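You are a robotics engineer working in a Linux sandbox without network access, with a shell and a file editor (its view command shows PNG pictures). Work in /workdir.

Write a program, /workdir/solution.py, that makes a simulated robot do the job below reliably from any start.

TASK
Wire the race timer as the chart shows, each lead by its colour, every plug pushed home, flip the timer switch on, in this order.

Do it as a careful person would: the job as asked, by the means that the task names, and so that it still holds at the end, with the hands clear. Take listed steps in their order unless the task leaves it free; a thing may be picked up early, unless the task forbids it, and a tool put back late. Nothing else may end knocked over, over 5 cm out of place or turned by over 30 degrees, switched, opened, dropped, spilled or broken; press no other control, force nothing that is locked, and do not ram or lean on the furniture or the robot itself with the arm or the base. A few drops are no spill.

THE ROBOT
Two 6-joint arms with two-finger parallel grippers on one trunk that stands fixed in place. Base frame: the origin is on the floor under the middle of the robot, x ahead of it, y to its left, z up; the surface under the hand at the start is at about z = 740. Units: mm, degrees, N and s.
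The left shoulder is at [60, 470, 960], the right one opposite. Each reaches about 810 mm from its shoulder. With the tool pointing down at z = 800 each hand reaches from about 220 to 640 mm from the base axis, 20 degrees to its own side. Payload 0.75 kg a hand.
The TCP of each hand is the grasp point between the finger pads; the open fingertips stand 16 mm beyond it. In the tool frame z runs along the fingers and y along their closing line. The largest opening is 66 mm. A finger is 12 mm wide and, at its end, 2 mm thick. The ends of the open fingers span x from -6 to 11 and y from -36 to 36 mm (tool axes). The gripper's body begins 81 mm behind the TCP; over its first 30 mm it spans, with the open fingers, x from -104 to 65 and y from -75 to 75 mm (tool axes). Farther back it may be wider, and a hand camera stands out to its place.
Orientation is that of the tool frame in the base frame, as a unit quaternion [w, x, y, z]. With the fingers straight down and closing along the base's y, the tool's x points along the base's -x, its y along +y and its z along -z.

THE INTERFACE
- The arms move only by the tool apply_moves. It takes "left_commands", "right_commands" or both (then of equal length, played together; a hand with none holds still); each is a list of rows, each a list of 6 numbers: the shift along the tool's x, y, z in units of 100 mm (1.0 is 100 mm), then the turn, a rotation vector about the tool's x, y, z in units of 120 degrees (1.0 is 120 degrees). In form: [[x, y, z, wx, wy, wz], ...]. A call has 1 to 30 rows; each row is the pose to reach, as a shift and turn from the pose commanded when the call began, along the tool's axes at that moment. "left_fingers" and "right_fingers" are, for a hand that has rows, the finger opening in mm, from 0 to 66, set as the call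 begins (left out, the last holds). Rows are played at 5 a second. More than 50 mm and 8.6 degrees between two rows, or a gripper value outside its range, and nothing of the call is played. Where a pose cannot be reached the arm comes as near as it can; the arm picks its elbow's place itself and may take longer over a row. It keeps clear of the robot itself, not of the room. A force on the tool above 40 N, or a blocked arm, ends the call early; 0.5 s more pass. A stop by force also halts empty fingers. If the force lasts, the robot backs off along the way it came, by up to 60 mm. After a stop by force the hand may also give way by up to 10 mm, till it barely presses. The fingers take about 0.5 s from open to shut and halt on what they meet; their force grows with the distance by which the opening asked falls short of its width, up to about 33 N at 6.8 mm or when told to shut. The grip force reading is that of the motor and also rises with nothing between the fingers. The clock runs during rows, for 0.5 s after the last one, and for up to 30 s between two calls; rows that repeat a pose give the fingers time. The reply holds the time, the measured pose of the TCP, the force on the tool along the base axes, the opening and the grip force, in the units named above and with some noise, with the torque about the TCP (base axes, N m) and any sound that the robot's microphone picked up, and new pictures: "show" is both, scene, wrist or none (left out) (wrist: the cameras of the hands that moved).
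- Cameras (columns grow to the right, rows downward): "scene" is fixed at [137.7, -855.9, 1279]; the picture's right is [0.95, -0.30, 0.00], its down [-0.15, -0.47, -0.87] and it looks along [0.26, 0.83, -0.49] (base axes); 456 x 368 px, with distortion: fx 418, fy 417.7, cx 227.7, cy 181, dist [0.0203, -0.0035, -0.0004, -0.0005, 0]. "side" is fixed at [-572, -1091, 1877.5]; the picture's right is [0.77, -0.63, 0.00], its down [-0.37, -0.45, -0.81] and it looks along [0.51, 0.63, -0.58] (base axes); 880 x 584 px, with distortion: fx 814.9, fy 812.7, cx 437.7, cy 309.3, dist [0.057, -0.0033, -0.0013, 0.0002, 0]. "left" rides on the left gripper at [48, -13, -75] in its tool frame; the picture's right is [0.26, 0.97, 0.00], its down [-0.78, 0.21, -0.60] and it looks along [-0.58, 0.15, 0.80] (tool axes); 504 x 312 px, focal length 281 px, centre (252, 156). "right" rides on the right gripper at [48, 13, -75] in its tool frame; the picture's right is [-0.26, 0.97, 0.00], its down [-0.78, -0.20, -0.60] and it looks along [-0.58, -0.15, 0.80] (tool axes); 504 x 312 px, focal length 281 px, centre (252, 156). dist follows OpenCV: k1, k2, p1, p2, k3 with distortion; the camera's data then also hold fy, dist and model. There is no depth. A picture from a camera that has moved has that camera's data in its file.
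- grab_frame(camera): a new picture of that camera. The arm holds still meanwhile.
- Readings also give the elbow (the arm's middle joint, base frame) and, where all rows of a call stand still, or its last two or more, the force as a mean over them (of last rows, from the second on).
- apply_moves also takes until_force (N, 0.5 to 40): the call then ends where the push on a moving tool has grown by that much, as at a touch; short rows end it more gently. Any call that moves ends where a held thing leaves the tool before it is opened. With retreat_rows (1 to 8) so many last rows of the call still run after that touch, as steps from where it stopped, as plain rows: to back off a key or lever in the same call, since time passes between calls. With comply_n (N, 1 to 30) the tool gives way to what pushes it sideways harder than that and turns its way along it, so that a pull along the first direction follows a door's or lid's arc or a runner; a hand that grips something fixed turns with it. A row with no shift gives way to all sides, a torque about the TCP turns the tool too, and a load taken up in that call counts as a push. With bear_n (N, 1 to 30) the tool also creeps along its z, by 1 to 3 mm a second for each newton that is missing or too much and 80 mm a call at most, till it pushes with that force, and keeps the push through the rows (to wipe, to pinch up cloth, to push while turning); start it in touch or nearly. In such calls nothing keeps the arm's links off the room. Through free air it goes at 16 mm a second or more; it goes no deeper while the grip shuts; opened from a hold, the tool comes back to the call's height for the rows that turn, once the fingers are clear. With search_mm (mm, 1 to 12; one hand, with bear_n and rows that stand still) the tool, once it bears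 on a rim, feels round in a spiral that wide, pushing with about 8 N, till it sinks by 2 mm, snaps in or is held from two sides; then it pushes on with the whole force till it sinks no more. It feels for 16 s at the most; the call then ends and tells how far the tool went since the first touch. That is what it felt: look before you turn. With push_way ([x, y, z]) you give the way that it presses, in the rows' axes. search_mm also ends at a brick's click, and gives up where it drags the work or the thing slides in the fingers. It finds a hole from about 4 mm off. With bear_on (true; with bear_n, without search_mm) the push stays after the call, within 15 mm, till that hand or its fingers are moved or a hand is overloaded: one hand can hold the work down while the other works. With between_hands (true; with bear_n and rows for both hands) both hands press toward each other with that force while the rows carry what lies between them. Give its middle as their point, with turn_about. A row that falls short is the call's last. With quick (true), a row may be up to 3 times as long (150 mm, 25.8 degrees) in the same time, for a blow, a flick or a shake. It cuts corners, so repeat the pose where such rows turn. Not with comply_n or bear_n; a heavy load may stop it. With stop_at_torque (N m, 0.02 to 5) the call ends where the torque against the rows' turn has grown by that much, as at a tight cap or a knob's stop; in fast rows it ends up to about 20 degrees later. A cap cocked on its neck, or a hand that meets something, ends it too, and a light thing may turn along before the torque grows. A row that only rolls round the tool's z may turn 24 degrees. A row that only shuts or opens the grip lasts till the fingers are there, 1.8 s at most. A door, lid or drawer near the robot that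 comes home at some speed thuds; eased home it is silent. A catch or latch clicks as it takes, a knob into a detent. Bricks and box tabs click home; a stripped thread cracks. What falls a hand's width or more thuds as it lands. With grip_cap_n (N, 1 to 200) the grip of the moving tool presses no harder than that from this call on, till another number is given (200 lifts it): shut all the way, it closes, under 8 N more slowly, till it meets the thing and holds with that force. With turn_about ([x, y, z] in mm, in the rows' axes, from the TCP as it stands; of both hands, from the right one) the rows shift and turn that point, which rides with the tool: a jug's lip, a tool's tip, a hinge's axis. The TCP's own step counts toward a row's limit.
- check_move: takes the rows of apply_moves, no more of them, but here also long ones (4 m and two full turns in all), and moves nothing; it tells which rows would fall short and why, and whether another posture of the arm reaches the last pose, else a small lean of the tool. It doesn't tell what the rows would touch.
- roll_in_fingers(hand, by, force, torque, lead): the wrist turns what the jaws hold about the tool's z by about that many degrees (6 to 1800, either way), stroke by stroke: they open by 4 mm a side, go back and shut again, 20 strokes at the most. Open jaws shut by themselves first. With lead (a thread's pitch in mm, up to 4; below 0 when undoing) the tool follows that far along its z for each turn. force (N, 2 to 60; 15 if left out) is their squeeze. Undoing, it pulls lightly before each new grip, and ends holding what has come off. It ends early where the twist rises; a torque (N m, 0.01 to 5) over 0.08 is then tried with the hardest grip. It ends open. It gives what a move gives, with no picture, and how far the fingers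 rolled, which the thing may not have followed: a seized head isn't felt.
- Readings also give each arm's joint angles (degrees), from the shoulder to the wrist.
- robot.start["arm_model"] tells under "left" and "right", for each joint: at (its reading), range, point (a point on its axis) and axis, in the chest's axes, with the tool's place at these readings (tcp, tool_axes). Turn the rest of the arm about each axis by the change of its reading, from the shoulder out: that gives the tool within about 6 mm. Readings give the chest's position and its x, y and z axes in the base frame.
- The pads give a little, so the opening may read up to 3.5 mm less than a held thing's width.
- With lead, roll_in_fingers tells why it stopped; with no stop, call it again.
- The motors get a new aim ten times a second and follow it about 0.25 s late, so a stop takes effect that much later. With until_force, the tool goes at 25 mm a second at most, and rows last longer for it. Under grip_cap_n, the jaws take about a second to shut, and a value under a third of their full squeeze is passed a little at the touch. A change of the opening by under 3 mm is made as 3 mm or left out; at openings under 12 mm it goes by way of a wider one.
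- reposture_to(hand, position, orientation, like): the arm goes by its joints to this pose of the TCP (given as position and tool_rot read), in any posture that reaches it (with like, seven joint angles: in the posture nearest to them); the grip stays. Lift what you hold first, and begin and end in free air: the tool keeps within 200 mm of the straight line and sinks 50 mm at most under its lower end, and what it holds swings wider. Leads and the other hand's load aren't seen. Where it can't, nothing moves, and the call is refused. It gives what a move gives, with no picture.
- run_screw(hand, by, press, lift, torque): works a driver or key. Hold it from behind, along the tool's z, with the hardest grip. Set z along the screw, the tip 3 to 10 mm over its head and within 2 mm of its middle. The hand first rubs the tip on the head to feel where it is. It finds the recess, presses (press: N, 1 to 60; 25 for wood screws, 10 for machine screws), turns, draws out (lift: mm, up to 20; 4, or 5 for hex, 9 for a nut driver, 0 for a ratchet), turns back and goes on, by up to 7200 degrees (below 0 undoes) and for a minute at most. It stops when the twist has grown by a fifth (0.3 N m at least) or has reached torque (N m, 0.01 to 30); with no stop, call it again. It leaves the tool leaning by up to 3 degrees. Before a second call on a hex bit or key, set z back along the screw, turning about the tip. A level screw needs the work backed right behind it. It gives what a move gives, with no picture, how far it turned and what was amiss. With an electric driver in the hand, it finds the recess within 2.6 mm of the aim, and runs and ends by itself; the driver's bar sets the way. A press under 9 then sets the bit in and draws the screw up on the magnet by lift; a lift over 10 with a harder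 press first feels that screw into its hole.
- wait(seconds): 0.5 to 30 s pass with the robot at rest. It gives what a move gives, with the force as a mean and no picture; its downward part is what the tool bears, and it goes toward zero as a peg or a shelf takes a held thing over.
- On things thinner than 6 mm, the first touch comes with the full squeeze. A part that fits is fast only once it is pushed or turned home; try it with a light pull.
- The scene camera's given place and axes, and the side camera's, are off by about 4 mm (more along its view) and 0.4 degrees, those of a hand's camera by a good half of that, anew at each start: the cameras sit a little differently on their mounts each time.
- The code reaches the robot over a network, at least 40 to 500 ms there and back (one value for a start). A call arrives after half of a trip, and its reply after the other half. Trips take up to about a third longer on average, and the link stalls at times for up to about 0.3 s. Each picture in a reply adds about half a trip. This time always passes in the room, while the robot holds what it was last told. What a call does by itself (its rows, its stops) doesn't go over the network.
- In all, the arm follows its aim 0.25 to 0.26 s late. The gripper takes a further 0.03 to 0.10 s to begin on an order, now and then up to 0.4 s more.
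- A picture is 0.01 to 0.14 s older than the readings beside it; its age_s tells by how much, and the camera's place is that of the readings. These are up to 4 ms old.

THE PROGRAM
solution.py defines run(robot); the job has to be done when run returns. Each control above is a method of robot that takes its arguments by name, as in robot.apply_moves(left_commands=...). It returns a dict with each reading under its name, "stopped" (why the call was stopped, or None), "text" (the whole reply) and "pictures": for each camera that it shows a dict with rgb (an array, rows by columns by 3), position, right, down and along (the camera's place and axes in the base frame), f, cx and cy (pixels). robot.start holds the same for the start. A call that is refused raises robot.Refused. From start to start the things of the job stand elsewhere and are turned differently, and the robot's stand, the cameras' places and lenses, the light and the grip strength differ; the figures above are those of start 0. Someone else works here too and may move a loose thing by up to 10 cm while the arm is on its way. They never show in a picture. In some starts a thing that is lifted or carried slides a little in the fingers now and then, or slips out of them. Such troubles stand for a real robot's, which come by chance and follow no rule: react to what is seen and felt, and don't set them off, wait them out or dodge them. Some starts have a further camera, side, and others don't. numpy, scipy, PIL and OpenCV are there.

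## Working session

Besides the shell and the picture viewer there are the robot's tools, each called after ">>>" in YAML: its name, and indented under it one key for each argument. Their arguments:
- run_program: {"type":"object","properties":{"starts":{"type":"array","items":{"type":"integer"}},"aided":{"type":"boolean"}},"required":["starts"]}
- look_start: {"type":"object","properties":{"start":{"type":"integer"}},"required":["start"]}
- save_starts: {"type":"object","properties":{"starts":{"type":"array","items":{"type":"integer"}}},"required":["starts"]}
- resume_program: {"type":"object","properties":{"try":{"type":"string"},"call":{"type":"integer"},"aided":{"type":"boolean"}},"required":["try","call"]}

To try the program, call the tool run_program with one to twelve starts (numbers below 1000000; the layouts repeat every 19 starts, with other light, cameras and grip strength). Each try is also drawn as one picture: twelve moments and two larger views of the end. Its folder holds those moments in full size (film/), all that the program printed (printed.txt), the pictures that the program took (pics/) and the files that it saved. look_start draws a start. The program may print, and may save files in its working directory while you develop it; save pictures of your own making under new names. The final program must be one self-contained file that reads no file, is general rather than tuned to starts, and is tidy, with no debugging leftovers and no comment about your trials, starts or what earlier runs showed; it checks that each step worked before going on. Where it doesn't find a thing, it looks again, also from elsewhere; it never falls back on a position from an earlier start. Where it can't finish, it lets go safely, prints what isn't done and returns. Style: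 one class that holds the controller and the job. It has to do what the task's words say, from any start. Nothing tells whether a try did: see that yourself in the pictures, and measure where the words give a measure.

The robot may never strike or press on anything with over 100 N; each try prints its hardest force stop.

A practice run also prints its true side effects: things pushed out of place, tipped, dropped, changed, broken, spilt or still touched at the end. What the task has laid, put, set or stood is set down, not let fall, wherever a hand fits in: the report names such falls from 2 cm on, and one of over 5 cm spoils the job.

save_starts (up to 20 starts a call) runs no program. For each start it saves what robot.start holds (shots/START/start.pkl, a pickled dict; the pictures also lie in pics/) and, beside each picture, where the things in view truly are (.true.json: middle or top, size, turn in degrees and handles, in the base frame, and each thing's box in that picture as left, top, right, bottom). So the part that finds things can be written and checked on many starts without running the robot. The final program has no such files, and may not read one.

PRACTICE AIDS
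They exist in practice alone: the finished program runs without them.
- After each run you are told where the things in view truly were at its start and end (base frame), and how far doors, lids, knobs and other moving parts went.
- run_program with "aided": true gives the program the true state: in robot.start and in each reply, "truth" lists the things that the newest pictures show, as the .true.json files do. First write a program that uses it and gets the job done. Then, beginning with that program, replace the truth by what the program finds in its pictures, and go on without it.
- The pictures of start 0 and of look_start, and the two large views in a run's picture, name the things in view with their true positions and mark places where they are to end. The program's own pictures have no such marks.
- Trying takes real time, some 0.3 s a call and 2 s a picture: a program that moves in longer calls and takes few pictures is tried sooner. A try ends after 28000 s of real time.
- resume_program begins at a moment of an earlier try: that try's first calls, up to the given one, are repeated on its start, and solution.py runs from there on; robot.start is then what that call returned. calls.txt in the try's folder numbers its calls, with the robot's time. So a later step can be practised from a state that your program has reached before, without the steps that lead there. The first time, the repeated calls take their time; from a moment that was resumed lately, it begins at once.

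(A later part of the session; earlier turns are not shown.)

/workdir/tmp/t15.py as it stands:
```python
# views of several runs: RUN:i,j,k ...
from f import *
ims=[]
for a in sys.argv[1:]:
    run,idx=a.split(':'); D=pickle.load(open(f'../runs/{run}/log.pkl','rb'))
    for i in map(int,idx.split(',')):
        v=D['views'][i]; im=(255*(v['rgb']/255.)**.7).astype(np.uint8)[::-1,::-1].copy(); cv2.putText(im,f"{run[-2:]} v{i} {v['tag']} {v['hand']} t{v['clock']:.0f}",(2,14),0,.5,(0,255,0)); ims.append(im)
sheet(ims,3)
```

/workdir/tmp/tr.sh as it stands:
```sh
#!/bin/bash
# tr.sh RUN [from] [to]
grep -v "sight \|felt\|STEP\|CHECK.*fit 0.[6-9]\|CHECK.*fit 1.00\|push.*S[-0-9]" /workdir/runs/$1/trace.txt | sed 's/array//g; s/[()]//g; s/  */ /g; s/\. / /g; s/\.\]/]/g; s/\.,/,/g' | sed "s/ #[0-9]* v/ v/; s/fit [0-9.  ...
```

```bash
cd /workdir; ls -la runs/028_start82 runs/028_start88 | grep -v pkl; tail -3 runs/028_start82/calls.txt; tail -3 runs/028_start88/calls.txt; ls -la --time-style=full-iso runs/028_start*/trace.txt | awk '{print $7,$9}'; W=170 tmp/tr.sh 028_start82 | tail -32
```

```text
runs/028_start82:
total 1832
drwxr-xr-x  4 agent agent    4096 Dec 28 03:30 .
drwxr-xr-x 74 agent agent    4096 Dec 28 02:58 ..
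-rw-r--r--  1 agent agent   10659 Jan  1  1970 calls.txt
drwxr-xr-x  2 agent agent    4096 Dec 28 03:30 film
-rw-r--r--  1 agent agent 1281254 Jan  1  1970 film.png
drwxr-xr-x  2 agent agent   16384 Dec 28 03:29 pics
-rw-r--r--  1 agent agent      60 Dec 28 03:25 printed.txt
-rw-r--r--  1 agent agent     142 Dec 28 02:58 solution.py
-rw-r--r--  1 agent agent   10588 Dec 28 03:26 trace.txt

runs/028_start88:
total 1928
drwxr-xr-x  4 agent agent    4096 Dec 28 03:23 .
drwxr-xr-x 74 agent agent    4096 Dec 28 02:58 ..
-rw-r--r--  1 agent agent    9858 Jan  1  1970 calls.txt
drwxr-xr-x  2 agent agent    4096 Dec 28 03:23 film
-rw-r--r--  1 agent agent 1328652 Jan  1  1970 film.png
drwxr-xr-x  2 agent agent   16384 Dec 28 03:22 pics
-rw-r--r--  1 agent agent      66 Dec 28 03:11 printed.txt
-rw-r--r--  1 agent agent     142 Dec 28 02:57 solution.py
-rw-r--r--  1 agent agent    9461 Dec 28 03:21 trace.txt
458 812.1 s apply_moves
459 814.5 s apply_moves
460 814.6 s grab_frame
425 732.6 s grab_frame
426 733.0 s grab_frame
427 733.1 s grab_frame
03:54:37.254867103 runs/028_start76/trace.txt
03:44:40.214893915 runs/028_start77/trace.txt
03:48:01.274884886 runs/028_start78/trace.txt
03:54:22.490867766 runs/028_start79/trace.txt
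03:36:39.618915498 runs/028_start80/trace.txt
03:51:39.134875102 runs/028_start81/trace.txt
03:26:12.798943648 runs/028_start82/trace.txt
03:36:37.277178766 runs/028_start83/trace.txt
03:57:26.978859481 runs/028_start84/trace.txt
03:47:58.254885022 runs/028_start85/trace.txt
03:48:04.642884735 runs/028_start87/trace.txt
03:21:49.562955470 runs/028_start88/trace.txt
[417 v57] IN finish lane 2
[417 v57] pick red left t 20 -> [-195 -70 -90] cost 5.8 q 1.00 crowd 0.0 [-66.8 33.4] -73
[437 v60] held w 11.9 rise -0.3 Fz 5 grip [ 2 -0.1 0.7] truth [-66, 31, 62], -163.0, 88
[442 v60] hoist [-149.9 233.3 475.2] -73 far [[-187, 352, 86], 105, 9]
[454 v60] lay [-195.8 -71.1 63.2] -90 far [[-186, 346, 6], 91, 90]
[462 v60] put [[-194, -72], 265, [-186, 351], 88]
[475 v62] pick red right t 14 -> finish lane 1 cost 3.4 q 0.98 crowd 3.8 [-191.6 -69.6] -97
[494 v65] held w 11.9 rise 1.5 Fz 9 grip [ 1.6 -1.5 0.3] truth [-194, -70, 65], 176.0, 84
[546 v73] push -0.3 10:6.8-4.2,0 14:9.3-1.2,-6 18:13.9S-1.5,-10 
[548 v73] IN finish lane 1
[554 v74] pick red right t 28 -> timer lane 1 cost 0.8 q 0.96 crowd 0.1 [-204.2 53.9] 95
[574 v77] held w 11.9 rise 0.5 Fz 9 grip [ 2 -0.6 0.3] truth [-207, 54, 58], 6.0, 89
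[602 v79] push 6.5 10:9.3-0.1,-10 14:13.7S-0.1,-12 
[605 v79] IN timer lane 1
[605 v79] pick grey left t 14 -> [-195 -50 -90] cost 4.1 q 0.96 crowd 0.0 [-150.9 395.6] 113
[626 v82] held w 16.9 rise -2.3 Fz 5 grip [ 3.8 0.2 -0.4] truth [-156, 389, 64], 25.0, 90
[630 v82] hoist [-48.7 259 384 ] 44 far [[-97, 195, 142], 225, 6, [-86, 176, 145], 230, 11]
[643 v82] lay [-195.9 -49.3 63.1] -90 far [[-191, 215, 6], 89, 90]
[652 v82] put [[-190, -47], -90, [-192, 225], 87]
[664 v84] pick grey right t 20 -> screen cost 0.4 q 0.78 crowd 0.0 [-188.6 -48.6] -92
[685 v87] held w 16.9 rise 2.8 Fz 6 grip [ 4.3 -2.3 -1.1] truth [-186, -45, 65], -178.0, 85
[712 v89] push -0.4 10:-0.43.2,-9 14:3.1-5.2,-15 
[715 v89] back True -30.5
[732 v91] push -3.9 10:-3.52.7,-11 14:3.1-2.9,-10 
[735 v91] back True -31.3
[749 v92] push 6.7 10:9.23.0,-10 14:16.9-8.0,-14 
[752 v92] back True -30.7
[762 v93] #422 761.5 r aim-read [0 0 0] true [ -9.3 -183.7 57.5] F [-1.7, -1.5, -0.9] w 16.9 stopped in row 7 right hand: the force on the tool passed its limit at 40 N t
[762 v93] push 13.4 10:13.2-3.9,-2 STOP
[765 v93] back True -26.8
[765 v93] SETBACK the grey plug did not go home in the screen socket
[779 v93] put [[-283, -7], 57, [-293, -2], 234, [-310, 18], 239]
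```

```bash
cd /workdir; free -m; nproc; cat /sys/fs/cgroup/memory.max /sys/fs/cgroup/memory.peak /sys/fs/cgroup/memory.events 2>/dev/null; dmesg 2>/dev/null | tail -5; tail -22 runs/028_start82/trace.txt | cut -c1-230; ls runs/028_start80 runs/028_start83; tail -n 3 runs/028_start80/trace.txt runs/028_start83/trace.txt runs/028_start88/trace.txt | cut -c1-200
```

```text
               total        used        free      shared  buff/cache   available
Mem:            3984         379        3343          13         500        3605
Swap:              0           0           0
2
[652 #365 v82]   put [(array([-190.,  -47.]), -90), (array([-192.,  225.]), 87)]
[664 #373 v84] STEP 10 cpu 0.5  gre:0.81,0.78
[664 #373 v84]   pick grey right t 20 lean 0 ->  screen cost 0.4 q 0.78 crowd 0.0 [-188.6  -48.6] -92
[685 #383 v87]   held w 16.9 fit 0.75 0.99 0.73 rise 2.8 Fz 6 grip [ 4.3 -2.3 -1.1] truth (array([-186.,  -45.,   65.]), -178.0, 85)
[692 #386 v88]    sight line_up (np.True_, True) tip [-15.3   0.6   1.3] -> [-15.8  -0.2   1.9] dgrip [-0.3  0.2 -0.3] fit 0.79 46 84 true (array([-16.5,  -0.5,   2. ]), 0.0, 85)
[697 #388 v88]    felt 1.2
[700 #390 v89]    sight line_up (np.True_, True) tip [-17.3  -1.7   0.3] -> [-17.7  -1.5   0.6] dgrip [-0.1  0.1 -0.1] fit 0.73 43 88 true (array([-18.5,  -1.5,   1. ]), 0.0, 84)
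[712 #395 v89]    push -0.4 10:-0.4(3.2,-9) 14:3.1(-5.2,-15) 
[715 #397 v89]    back True -30.5
[718 #399 v90]    sight line_up (np.True_, True) tip [-15.2   0.8  -1.6] -> [-19.7   0.7  -1.9] dgrip [-4.5 -0.2  0.4] fit 0.69 48 95 true (array([-17.5,   0.5,  -2. ]), 0.0, 79)
[721 #401 v91]    sight line_up (np.True_, True) tip [-16.7   0.4   0.2] -> [-16.9   0.4   0.2] dgrip [-0.1  0.   0.2] fit 0.71 52 86 true (array([-13.5,   0.5,   1. ]), 0.0, 80)
[732 #406 v91]    push -3.9 10:-3.5(2.7,-11) 14:3.1(-2.9,-10) 
[735 #408 v91]    back True -31.3
[738 #410 v92]    sight line_up (np.True_, True) tip [-16.1   0.1   0.5] -> [-13.   -0.    0.8] dgrip [3.2 0.4 0.4] fit 0.49 54 83 true (array([-16.5,  -0.5,  -1. ]), 0.0, 52)
[749 #415 v92]    push 6.7 10:9.2(3.0,-10) 14:16.9(-8.0,-14) 
[752 #417 v92]    back True -30.7
[755 #419 v93]    sight line_up (np.True_, True) tip [-15.7  -0.7  -0.1] -> [-17.5  -0.8   0.1] dgrip [-1.7  0.2  0.4] fit 0.49 48 88 true (array([-23.5,  -0.5,  -1. ]), 0.0, 23)
[762 #422 v93]   #422 761.5 r aim-read [0. 0. 0.] true [  -9.3 -183.7   57.5] F [-1.7, -1.5, -0.9] w 16.9 stopped in row 7 (right hand): the force on the tool passed its limit at 40 N (the reading
[762 #423 v93]    push 13.4 10:13.2(-3.9,-2) STOP
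[765 #425 v93]    back True -26.8
[765 #425 v93]   SETBACK the grey plug did not go home in the screen socket
[779 #434 v93]   put [(array([-283.,   -7.]), 57), (array([-293.,   -2.]), 234), (array([-310.,   18.]), 239)]
runs/028_start80:
pics
printed.txt
s1.pkl
s10.pkl
s11.pkl
s12.pkl
s13.pkl
s2.pkl
s3.pkl
s4.pkl
s5.pkl
s6.pkl
s7.pkl
s8.pkl
s9.pkl
solution.py
trace.txt

runs/028_start83:
pics
printed.txt
s1.pkl
s10.pkl
s11.pkl
s12.pkl
s13.pkl
s14.pkl
s15.pkl
s2.pkl
s3.pkl
s4.pkl
s5.pkl
s6.pkl
s7.pkl
s8.pkl
s9.pkl
solution.py
trace.txt
==> runs/028_start80/trace.txt <==
[1043 #502 v116]    sight line_up (np.True_, True) tip [-16.3   0.2   0.6] -> [-16.1   0.2   0.3] dgrip [ 0.2 -0.1  0.5] fit 0.67 56 79 true (array([-16.,   1.,   2.]), 0.0, 81)
[1057 #507 v116]    push 0.8 10:4.7(-1.2,-8) 14:9.9S(0.4,-9) 
[1060 #509 v116]   IN timer power

==> runs/028_start83/trace.txt <==
[1090 #506 v120]   put [(array([-192.,  540.]), 176), (array([205., 522.]), -4)]
[1098 #512 v122] STEP 15 cpu 0.4  
[1098 #512 v122]   pick black left t 14 lean 0 -> [-145.  110.  -90.] timer power cost 3.2 q 0.97 crowd 0.0 [-157.5   85.8] 81

==> runs/028_start88/trace.txt <==
[700 #407 v90]    hoist [-59.5 488.1 368.4] -1 far [(array([-150.,  494.,  141.]), 178, 4), (array([-162.,  494.,  144.]), 178, 7)]
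[711 #412 v90]    lay [-195.4   10.5   63.8] -90 far [(array([-205.,  274.,    6.]), 93, 90)]
[720 #419 v90]   put [(array([-191.,   12.]), 270), (array([-205.,  282.]), 92)]
```

```bash
cd /workdir; for r in runs/028_start*; do echo "== $r steps $(grep -c STEP $r/trace.txt) pushes $(grep -c push $r/trace.txt) snaps $(grep -c 'push.*S(' $r/trace.txt)"; grep "SETBACK\|MOVED\|SHORT\|reseat\|tipped\|#[0-9]* [0-9.]* [lr] aim" $r/trace.txt | sed 's/array//g; s/[()]//g; s/  */ /g; s/\. / /g' | cut -c1-200; grep push $r/trace.txt | grep -v "S(" | cut -c1-140; done
```

```text
== runs/028_start76 steps 15 pushes 11 snaps 10
[685 #355 v86]    push -0.3 10:-0.2(0.8,-11) 14:0.4(-1.8,-17) 
== runs/028_start77 steps 14 pushes 10 snaps 10
== runs/028_start78 steps 15 pushes 10 snaps 10
== runs/028_start79 steps 17 pushes 10 snaps 10
== runs/028_start80 steps 13 pushes 7 snaps 7
== runs/028_start81 steps 16 pushes 11 snaps 10
[1159 #592 v135] reseat screen
[1185 #601 v135]    push 7.4 10:8.5(0.2,-7) 14:8.8(0.4,-13) 18:9.2(0.7,-14) 21:9.9(0.9,-18) 24:10.8(0.7,-21) 
== runs/028_start82 steps 10 pushes 8 snaps 4
[108 #62 v24] hoist [-68 -19.2 495.9] -35 far [[-74., -83., 118.], 147, 20, [-77., -77., 117.], 147, 19] MOVED ['red', [-105., -135.], '20']
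[762 #422 v93] #422 761.5 r aim-read [0 0 0.] true [ -9.3 -183.7 57.5] F [-1.7, -1.5, -0.9] w 16.9 stopped in row 7 right hand: the force on the tool passed its limit at 40 N the reading
[765 #425 v93] SETBACK the grey plug did not go home in the screen socket
[712 #395 v89]    push -0.4 10:-0.4(3.2,-9) 14:3.1(-5.2,-15) 
[732 #406 v91]    push -3.9 10:-3.5(2.7,-11) 14:3.1(-2.9,-10) 
[749 #415 v92]    push 6.7 10:9.2(3.0,-10) 14:16.9(-8.0,-14) 
[762 #423 v93]    push 13.4 10:13.2(-3.9,-2) STOP
== runs/028_start83 steps 15 pushes 6 snaps 6
[681 #317 v82] #317 680.6 l aim-read [0 0 0.] true [-18.2 55.6 81.1] F [-4.3, 4.2, 0.5] w 33.6 stopped in row 12 left hand: the force on the tool passed its limit at 50 N the reading
[681 #317 v82] SETBACK the left arm was stopped near its goal
[717 #335 v86] SETBACK the fingers shut to 0.0 mm on the grey plug
== runs/028_start84 steps 17 pushes 14 snaps 10
[441 #252 v62] #252 440.9 r aim-read [0 0 0.] true [ -11.2 -319.3 52.6] F [-1.4, -0.4, 1.9] w 11.7 stopped in row 5 right hand: the force on the tool passed its limit at 40 N the reading
[444 #255 v62] SETBACK the blue plug did not go home in the finish lane 2 socket
[372 #217 v54]    push -0.0 10:0.8(-0.4,-8) 14:1.8(0.7,-12) 
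[408 #235 v58]    push 1.5 10:2.9(-0.4,-8) 14:4.4(0.8,-11) 18:7.6(0.2,-15) 21:13.9(0.1,-14) 24:20.1(-6.7,-23) 
[442 #253 v62]    push 13.0 10:13.7(-2.7,-15) 14:13.9(-2.8,-19) 18:13.8(-3.0,-27) 21:14.1(-2.8,-28) 24:12.2(-3.6,-1) STOP
[526 #304 v74]    push -1.1 10:-0.8(3.4,-10) 14:1.7(2.3,-12) 
== runs/028_start85 steps 15 pushes 10 snaps 10
== runs/028_start87 steps 15 pushes 10 snaps 10
== runs/028_start88 steps 11 pushes 4 snaps 4
[412 #235 v57] SETBACK the red plug sits too far forward or back in the fingers
```

```bash
cd /workdir; f(){ sed 's/array//g; s/[()]//g; s/  */ /g; s/\. / /g; s/np.True_/T/; s/np.False_/F/' | cut -c1-210; }; awk -F'[][ ]' '$2>=300 && $2<=600' runs/028_start84/trace.txt | f; echo; awk -F'[][ ]' '$2>=600 && $2<=800' runs/028_start83/trace.txt | f; echo;  awk -F'[][ ]' '$2>=380 && $2<=470' runs/028_start88/trace.txt | f
```

```text
[302 #178 v42] push 4.8 10:9.20.6,-8 14:14.0S0.8,-13 
[305 #180 v42] IN timer lane 2
[309 #184 v43] STEP 5 cpu 0.0 
[309 #184 v43] pick blue right t 14 lean 0 -> finish lane 2 cost 2.0 q 0.97 crowd 1.9 [-148.1 -385 ] -85
[325 #193 v46] held w 12.0 fit 0.85 0.94 0.80 rise -2.1 Fz 5 grip [1.9 0.1 0.5] truth [-151., -381., 64.], -174.0, 91
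[332 #196 v47] sight line_up T, False tip [-20 0.7 -0.3] -> [-19.4 0.7 0 ] dgrip [ 0.6 0.1 -0.4] fit 0.80 18 46 true [-19 , 0.3, 2 ], 0.0, 92
[336 #198 v48] sight line_up T, False tip [-16 -0 0.2] -> [-16.4 0 1.1] dgrip [-0.7 -0.1 -0.3] fit 0.85 26 48 true [-16 , 0.3, 3 ], 0.0, 91
[340 #200 v49] sight line_up T, False tip [-16.3 0.5 0.4] -> [-16.3 0.5 0.5] dgrip [ 0 -0 -0.3] fit 0.85 24 48 true [-16 , 0.3, 2 ], 0.0, 91
[343 #202 v50] sight line_up T, False tip [-15.6 -1.2 1.4] -> [-15.6 -1.2 1.4] dgrip [ 0 -0 -0.2] fit 0.86 23 49 true [-15 , -0.7, 3 ], 0.0, 91
[348 #204 v50] felt -0.4
[351 #206 v51] sight line_up T, False tip [-16 0.8 -0.3] -> [-16 0.8 -0.3] dgrip [-0 -0 -0.2] fit 0.83 22 47 true [-16 , 0.3, 2 ], -1.0, 90
[354 #208 v52] sight line_up T, False tip [-15.8 0.6 -1.6] -> [-15.7 0.6 -1.5] dgrip [ 0.1 -0 -0.3] fit 0.82 21 45 true [-15 , 0.3, 1 ], 0.0, 90
[358 #210 v53] sight line_up T, False tip [-17.3 -0.7 0.3] -> [-17.3 -0.7 0.4] dgrip [-0 -0 -0.2] fit 0.85 23 42 true [-17 , -0.7, 2 ], 0.0, 90
[361 #212 v54] sight line_up T, False tip [-14.8 -0.3 -1 ] -> [-14.8 -0.3 -0.9] dgrip [ 0.1 -0.1 -0.2] fit 0.82 22 47 true [-14 , -0.7, 1 ], -1.0, 90
[372 #217 v54] push -0.0 10:0.8-0.4,-8 14:1.80.7,-12 
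[375 #219 v54] back True -34.9
[378 #221 v55] sight line_up T, False tip [-15.4 0.2 1.5] -> [-14.4 1.3 3.6] dgrip [ 0.3 0.2 -1.2] fit 0.91 26 50 true [-16 , 0.3, 5 ], -1.0, 99
[381 #223 v56] sight line_up T, False tip [-16.6 0.3 0.4] -> [-16.8 0.6 1.2] dgrip [-0.2 0.1 -1 ] fit 0.89 31 39 true [-18 , -0.7, 2 ], -1.0, 97
[385 #225 v57] sight line_up T, False tip [-16.7 0.4 -0.6] -> [-16.7 0.5 -0.2] dgrip [-0.1 0.1 -0.6] fit 0.89 30 37 true [-18 , -1.7, 1 ], -1.0, 96
[388 #227 v58] sight line_up T, False tip [-15.2 -0.4 -0.3] -> [-15.2 -0.4 -0 ] dgrip [-0.1 0 -0.2] fit 0.91 29 40 true [-16 , -1.7, 2 ], -1.0, 96
[408 #235 v58] push 1.5 10:2.9-0.4,-8 14:4.40.8,-11 18:7.60.2,-15 21:13.90.1,-14 24:20.1-6.7,-23 
[410 #237 v58] back True -34.7
[413 #239 v59] sight line_up T, False tip [-16.6 -0.3 0.4] -> [-21.2 -0.1 0.6] dgrip [-4.8 -0.2 -0.1] fit 0.70 30 39 true [-25 , -1.7, 4 ], -1.0, 148
[417 #241 v60] sight line_up T, False tip [-17.2 -0.9 0.4] -> [-17.1 -0.8 0.6] dgrip [ 0 -0 -0.3] fit 0.65 31 43 true [-21 , -2.7, 4 ], 0.0, 148
[420 #243 v61] sight line_up T, False tip [-16.4 0.6 -0.5] -> [-16.4 0.6 -0.4] dgrip [-0 -0 -0.3] fit 0.68 37 45 true [-20 , -0.7, 3 ], 0.0, 148
[424 #245 v62] sight line_up T, False tip [-14.8 -0.2 -0.3] -> [-14.7 -0.1 -0.2] dgrip [ 0.1 -0 -0.3] fit 0.65 27 42 true [-18 , -1.7, 3 ], 0.0, 147
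[441 #252 v62] #252 440.9 r aim-read [0 0 0.] true [ -11.2 -319.3 52.6] F [-1.4, -0.4, 1.9] w 11.7 stopped in row 5 right hand: the force on the tool passed its limit at 40 N the reading
[442 #253 v62] push 13.0 10:13.7-2.7,-15 14:13.9-2.8,-19 18:13.8-3.0,-27 21:14.1-2.8,-28 24:12.2-3.6,-1 STOP
[444 #255 v62] back True -30.1
[444 #255 v62] SETBACK the blue plug did not go home in the finish lane 2 socket
[458 #264 v62] put [[-11., -40.], 0, [-122., -386.], -56]
[466 #271 v63] STEP 6 cpu 0.0 
[466 #271 v63] pick blue right t 20 lean 0 -> finish lane 2 cost 4.5 q 0.98 crowd 1.1 [-117.1 -380.5] -38
[481 #280 v66] held w 12.0 fit 0.97 0.74 0.64 rise -1.1 Fz 12 grip [4.2 1.3 0.1] truth [-113., -381., 71.], 133.0, 93
[487 #283 v67] sight line_up T, False tip [-13.3 -2.1 1.1] -> [-14.4 -2.1 3.7] dgrip [-0.9 0.8 -0.8] fit 0.74 37 63 true [-19 , -3.7, 7 ], 254.0, 92
[490 #285 v68] sight line_up T, False tip [-15.3 0.8 -0.2] -> [-16.5 0.8 0.9] dgrip [-1.1 0.7 -0.7] fit 0.83 27 52 true [-20 , -0.7, 4 ], 220.0, 91
[494 #287 v69] sight line_up T, False tip [-15.6 0.1 0.9] -> [-16.5 0.3 1.8] dgrip [-0.8 0.5 -0.7] fit 0.94 31 52 true [-19 , -1.7, 4 ], 187.0, 90
[497 #289 v70] sight line_up T, False tip [-15.5 -0.1 -1 ] -> [-16.1 -0.1 -0.2] dgrip [-0.6 0.4 -0.5] fit 0.91 34 50 true [-19 , -1.7, 2 ], 116.0, 89
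[501 #291 v70] felt 2.7
[504 #293 v71] sight line_up T, False tip [-15.5 0 0.8] -> [-15.9 0.1 1.4] dgrip [-0.5 0.3 -0.3] fit 0.86 34 52 true [-18 , -1.7, 3 ], 105.0, 89
[508 #295 v72] sight line_up T, False tip [-16.9 0.4 -0.4] -> [-16.9 0.5 0.4] dgrip [ 0 0.4 -0.5] fit 0.85 31 50 true [-19 , -0.7, 2 ], 107.0, 88
[512 #297 v73] sight line_up T, False tip [-16.6 -0.6 -0.8] -> [-17.3 -0.5 -0.9] dgrip [-0.6 0 0.4] fit 0.86 29 49 true [-19 , -2.7, 1 ], 101.0, 88
[515 #299 v74] sight line_up T, False tip [-15.6 -0.1 1.6] -> [-15.8 -0.1 1.7] dgrip [-0.2 0.1 0.1] fit 0.89 33 49 true [-17 , -1.7, 3 ], 104.0, 88
[526 #304 v74] push -1.1 10:-0.83.4,-10 14:1.72.3,-12 
[529 #306 v74] back True -27.4
[532 #308 v75] sight line_up T, False tip [-16.3 0.1 -1.5] -> [-17.3 0 -0.5] dgrip [-1 0.3 -1.1] fit 0.76 31 48 true [-20 , -1.7, 1 ], -89.0, 103
[535 #310 v76] sight line_up T, False tip [-16.3 0.3 0.7] -> [-17 0.4 1.6] dgrip [-0.6 0.3 -1.2] fit 0.83 33 49 true [-19 , -0.7, 3 ], -87.0, 102
[538 #312 v77] sight line_up T, False tip [-15 0.2 0.6] -> [-15.4 0.2 1.5] dgrip [-0.4 0.2 -1.2] fit 0.85 36 46 true [-17 , -1.7, 2 ], -87.0, 101
[542 #314 v78] sight line_up T, False tip [-16.7 0.8 -0.7] -> [-17 0.8 0.1] dgrip [-0.4 0.2 -1.3] fit 0.92 32 46 true [-18 , -0.7, 1 ], -87.0, 99
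[556 #320 v78] push 1.6 10:5.1-2.1,-8 14:8.2-1.9,-12 18:11.4S-1.7,-16 
[559 #322 v78] IN finish lane 2
[559 #324 v78] STEP 7 cpu 0.4 
[559 #324 v78] pick red left t 20 lean 0 -> [-170 -50 -90.] cost 6.2 q 1.00 crowd 0.0 [206 553.9] -3
[578 #334 v81] held w 12.0 fit 1.00 0.89 0.92 rise -0.3 Fz 1 grip [-2.6 -0.2 0.9] truth [202., 542., 54.], -92.0, 86
[583 #339 v81] hoist [ -7.9 550.1 458.1] -3 far [[-130., 553., 80.], 180, 8, [-142., 552., 84.], 180, 9]
[597 #345 v81] lay [-171.5 -53 63.7] -90 far [[-179., 365., 6.], 93, 90]

[600 #280 v74] push 3.3 10:8.5-2.3,-4 14:12.5-1.4,-9 18:15.0S-0.8,-15 
[604 #282 v74] IN finish lane 1
[607 #286 v75] STEP 7 cpu 0.0 
[607 #286 v75] pick red right t 20 lean 0 -> timer lane 1 cost 0.1 q 0.97 crowd 0.1 [-198.1 59.6] 96
[628 #295 v78] held w 12.2 fit 0.97 0.97 0.88 rise -0.8 Fz 10 grip [1.8 0 0.2] truth [-194., 59., 61.], 7.0, 90
[637 #298 v79] sight line_up T, False tip [-14.8 -1.8 -2 ] -> [-14.6 -2.5 -1.1] dgrip [-0.1 -0 -0.1] fit 0.83 48 73 true [-14., -2., -1.], 1.0, 92
[641 #300 v80] sight line_up T, True tip [-16.4 -0.1 -0.4] -> [-16.4 0.1 -0.5] dgrip [-0 -0 -0.2] fit 0.89 52 72 true [-16., 0., 0.], 0.0, 91
[647 #302 v80] felt 0.1
[650 #304 v81] sight line_up T, True tip [-16.2 -0.1 -0 ] -> [-16.2 -0.2 0.1] dgrip [ 0 -0 -0.1] fit 0.92 50 72 true [-16., 0., 1.], 0.0, 90
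[664 #309 v81] push 3.9 10:8.8-0.5,-8 14:13.9S-0.3,-11 
[667 #311 v81] IN timer lane 1
[667 #313 v81] STEP 8 cpu 0.5 
[667 #313 v81] pick grey left t 14 lean 10 -> [-170 -10 -80.] cost 5.6 q 0.87 crowd 0.0 [-36.5 47 ] -94
[681 #317 v82] #317 680.6 l aim-read [0 0 0.] true [-18.2 55.6 81.1] F [-4.3, 4.2, 0.5] w 33.6 stopped in row 12 left hand: the force on the tool passed its limit at 50 N the reading
[681 #317 v82] SETBACK the left arm was stopped near its goal
[695 #327 v84] STEP 9 cpu 0.4 gre:0.89,0.65
[695 #327 v84] pick grey left t 8 lean -18 -> [-170 10 -80.] cost 9.9 q 0.89 crowd 0.0 [-22 316.8] 87
[717 #335 v86] SETBACK the fingers shut to 0.0 mm on the grey plug
[732 #345 v88] STEP 10 cpu 0.5 gre:0.80,0.67
[732 #345 v88] pick grey left t 8 lean 10 -> [-170 10 -80.] cost 10.6 q 0.67 crowd 0.0 [-40.5 46.3] -105
[754 #354 v91] held w 17.6 fit 0.82 0.86 0.59 rise 6.0 Fz 7 grip [-1.8 -7.2 0.3] truth [-32., 45., 64.], 178.0, 90
[761 #359 v91] hoist [-30.5 186 385.8] -73 far [[-50., 244., 140.], 96, 5, [-44., 278., 145.], 95, 6]
[773 #364 v91] lay [-167.9 10.9 65.8] -80 far [[-217., 269., 6.], 102, 90]
[784 #371 v91] put [[-218., 276.], 101, [-167., 9.], -80]

[391 #222 v54] push 3.0 10:6.3-1.7,-4 14:8.4-0.8,-8 18:10.3-0.4,-11 21:13.8S-0.8,-11 
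[394 #224 v54] IN finish lane 2
[394 #226 v54] STEP 6 cpu 0.5 
[394 #226 v54] pick red right t 14 lean -10 -> finish lane 1 cost 2.9 q 1.00 crowd 0.0 [-191.8 -15.3] -101
[412 #235 v57] held w 12.2 fit 1.00 0.95 0.68 rise 3.8 Fz 9 grip [ 3 -5.7 -0.3] truth [-192., -18., 63.], 167.0, 90
[412 #235 v57] SETBACK the red plug sits too far forward or back in the fingers
[423 #244 v57] put [[-192., -18.], 253]
[436 #254 v59] STEP 7 cpu 0.5 
[436 #254 v59] pick red left t 20 lean 0 -> [-170 -10 -90.] cost 4.5 q 1.00 crowd 0.0 [-105 393.2] 80
[452 #263 v62] held w 11.9 fit 1.00 0.94 0.95 rise -1.7 Fz 2 grip [ 1.9 0 -0 ] truth [-109., 393., 63.], -10.0, 89
[458 #268 v62] hoist [-127.7 147.2 496.7] 9 far [[-170., 54., 91.], 194, 17]
```

```bash
cd /workdir/tmp; export OMP_NUM_THREADS=1; python3 t15.py 028_start84:48,54,55,58,59,67
```

```text
(no output)
```

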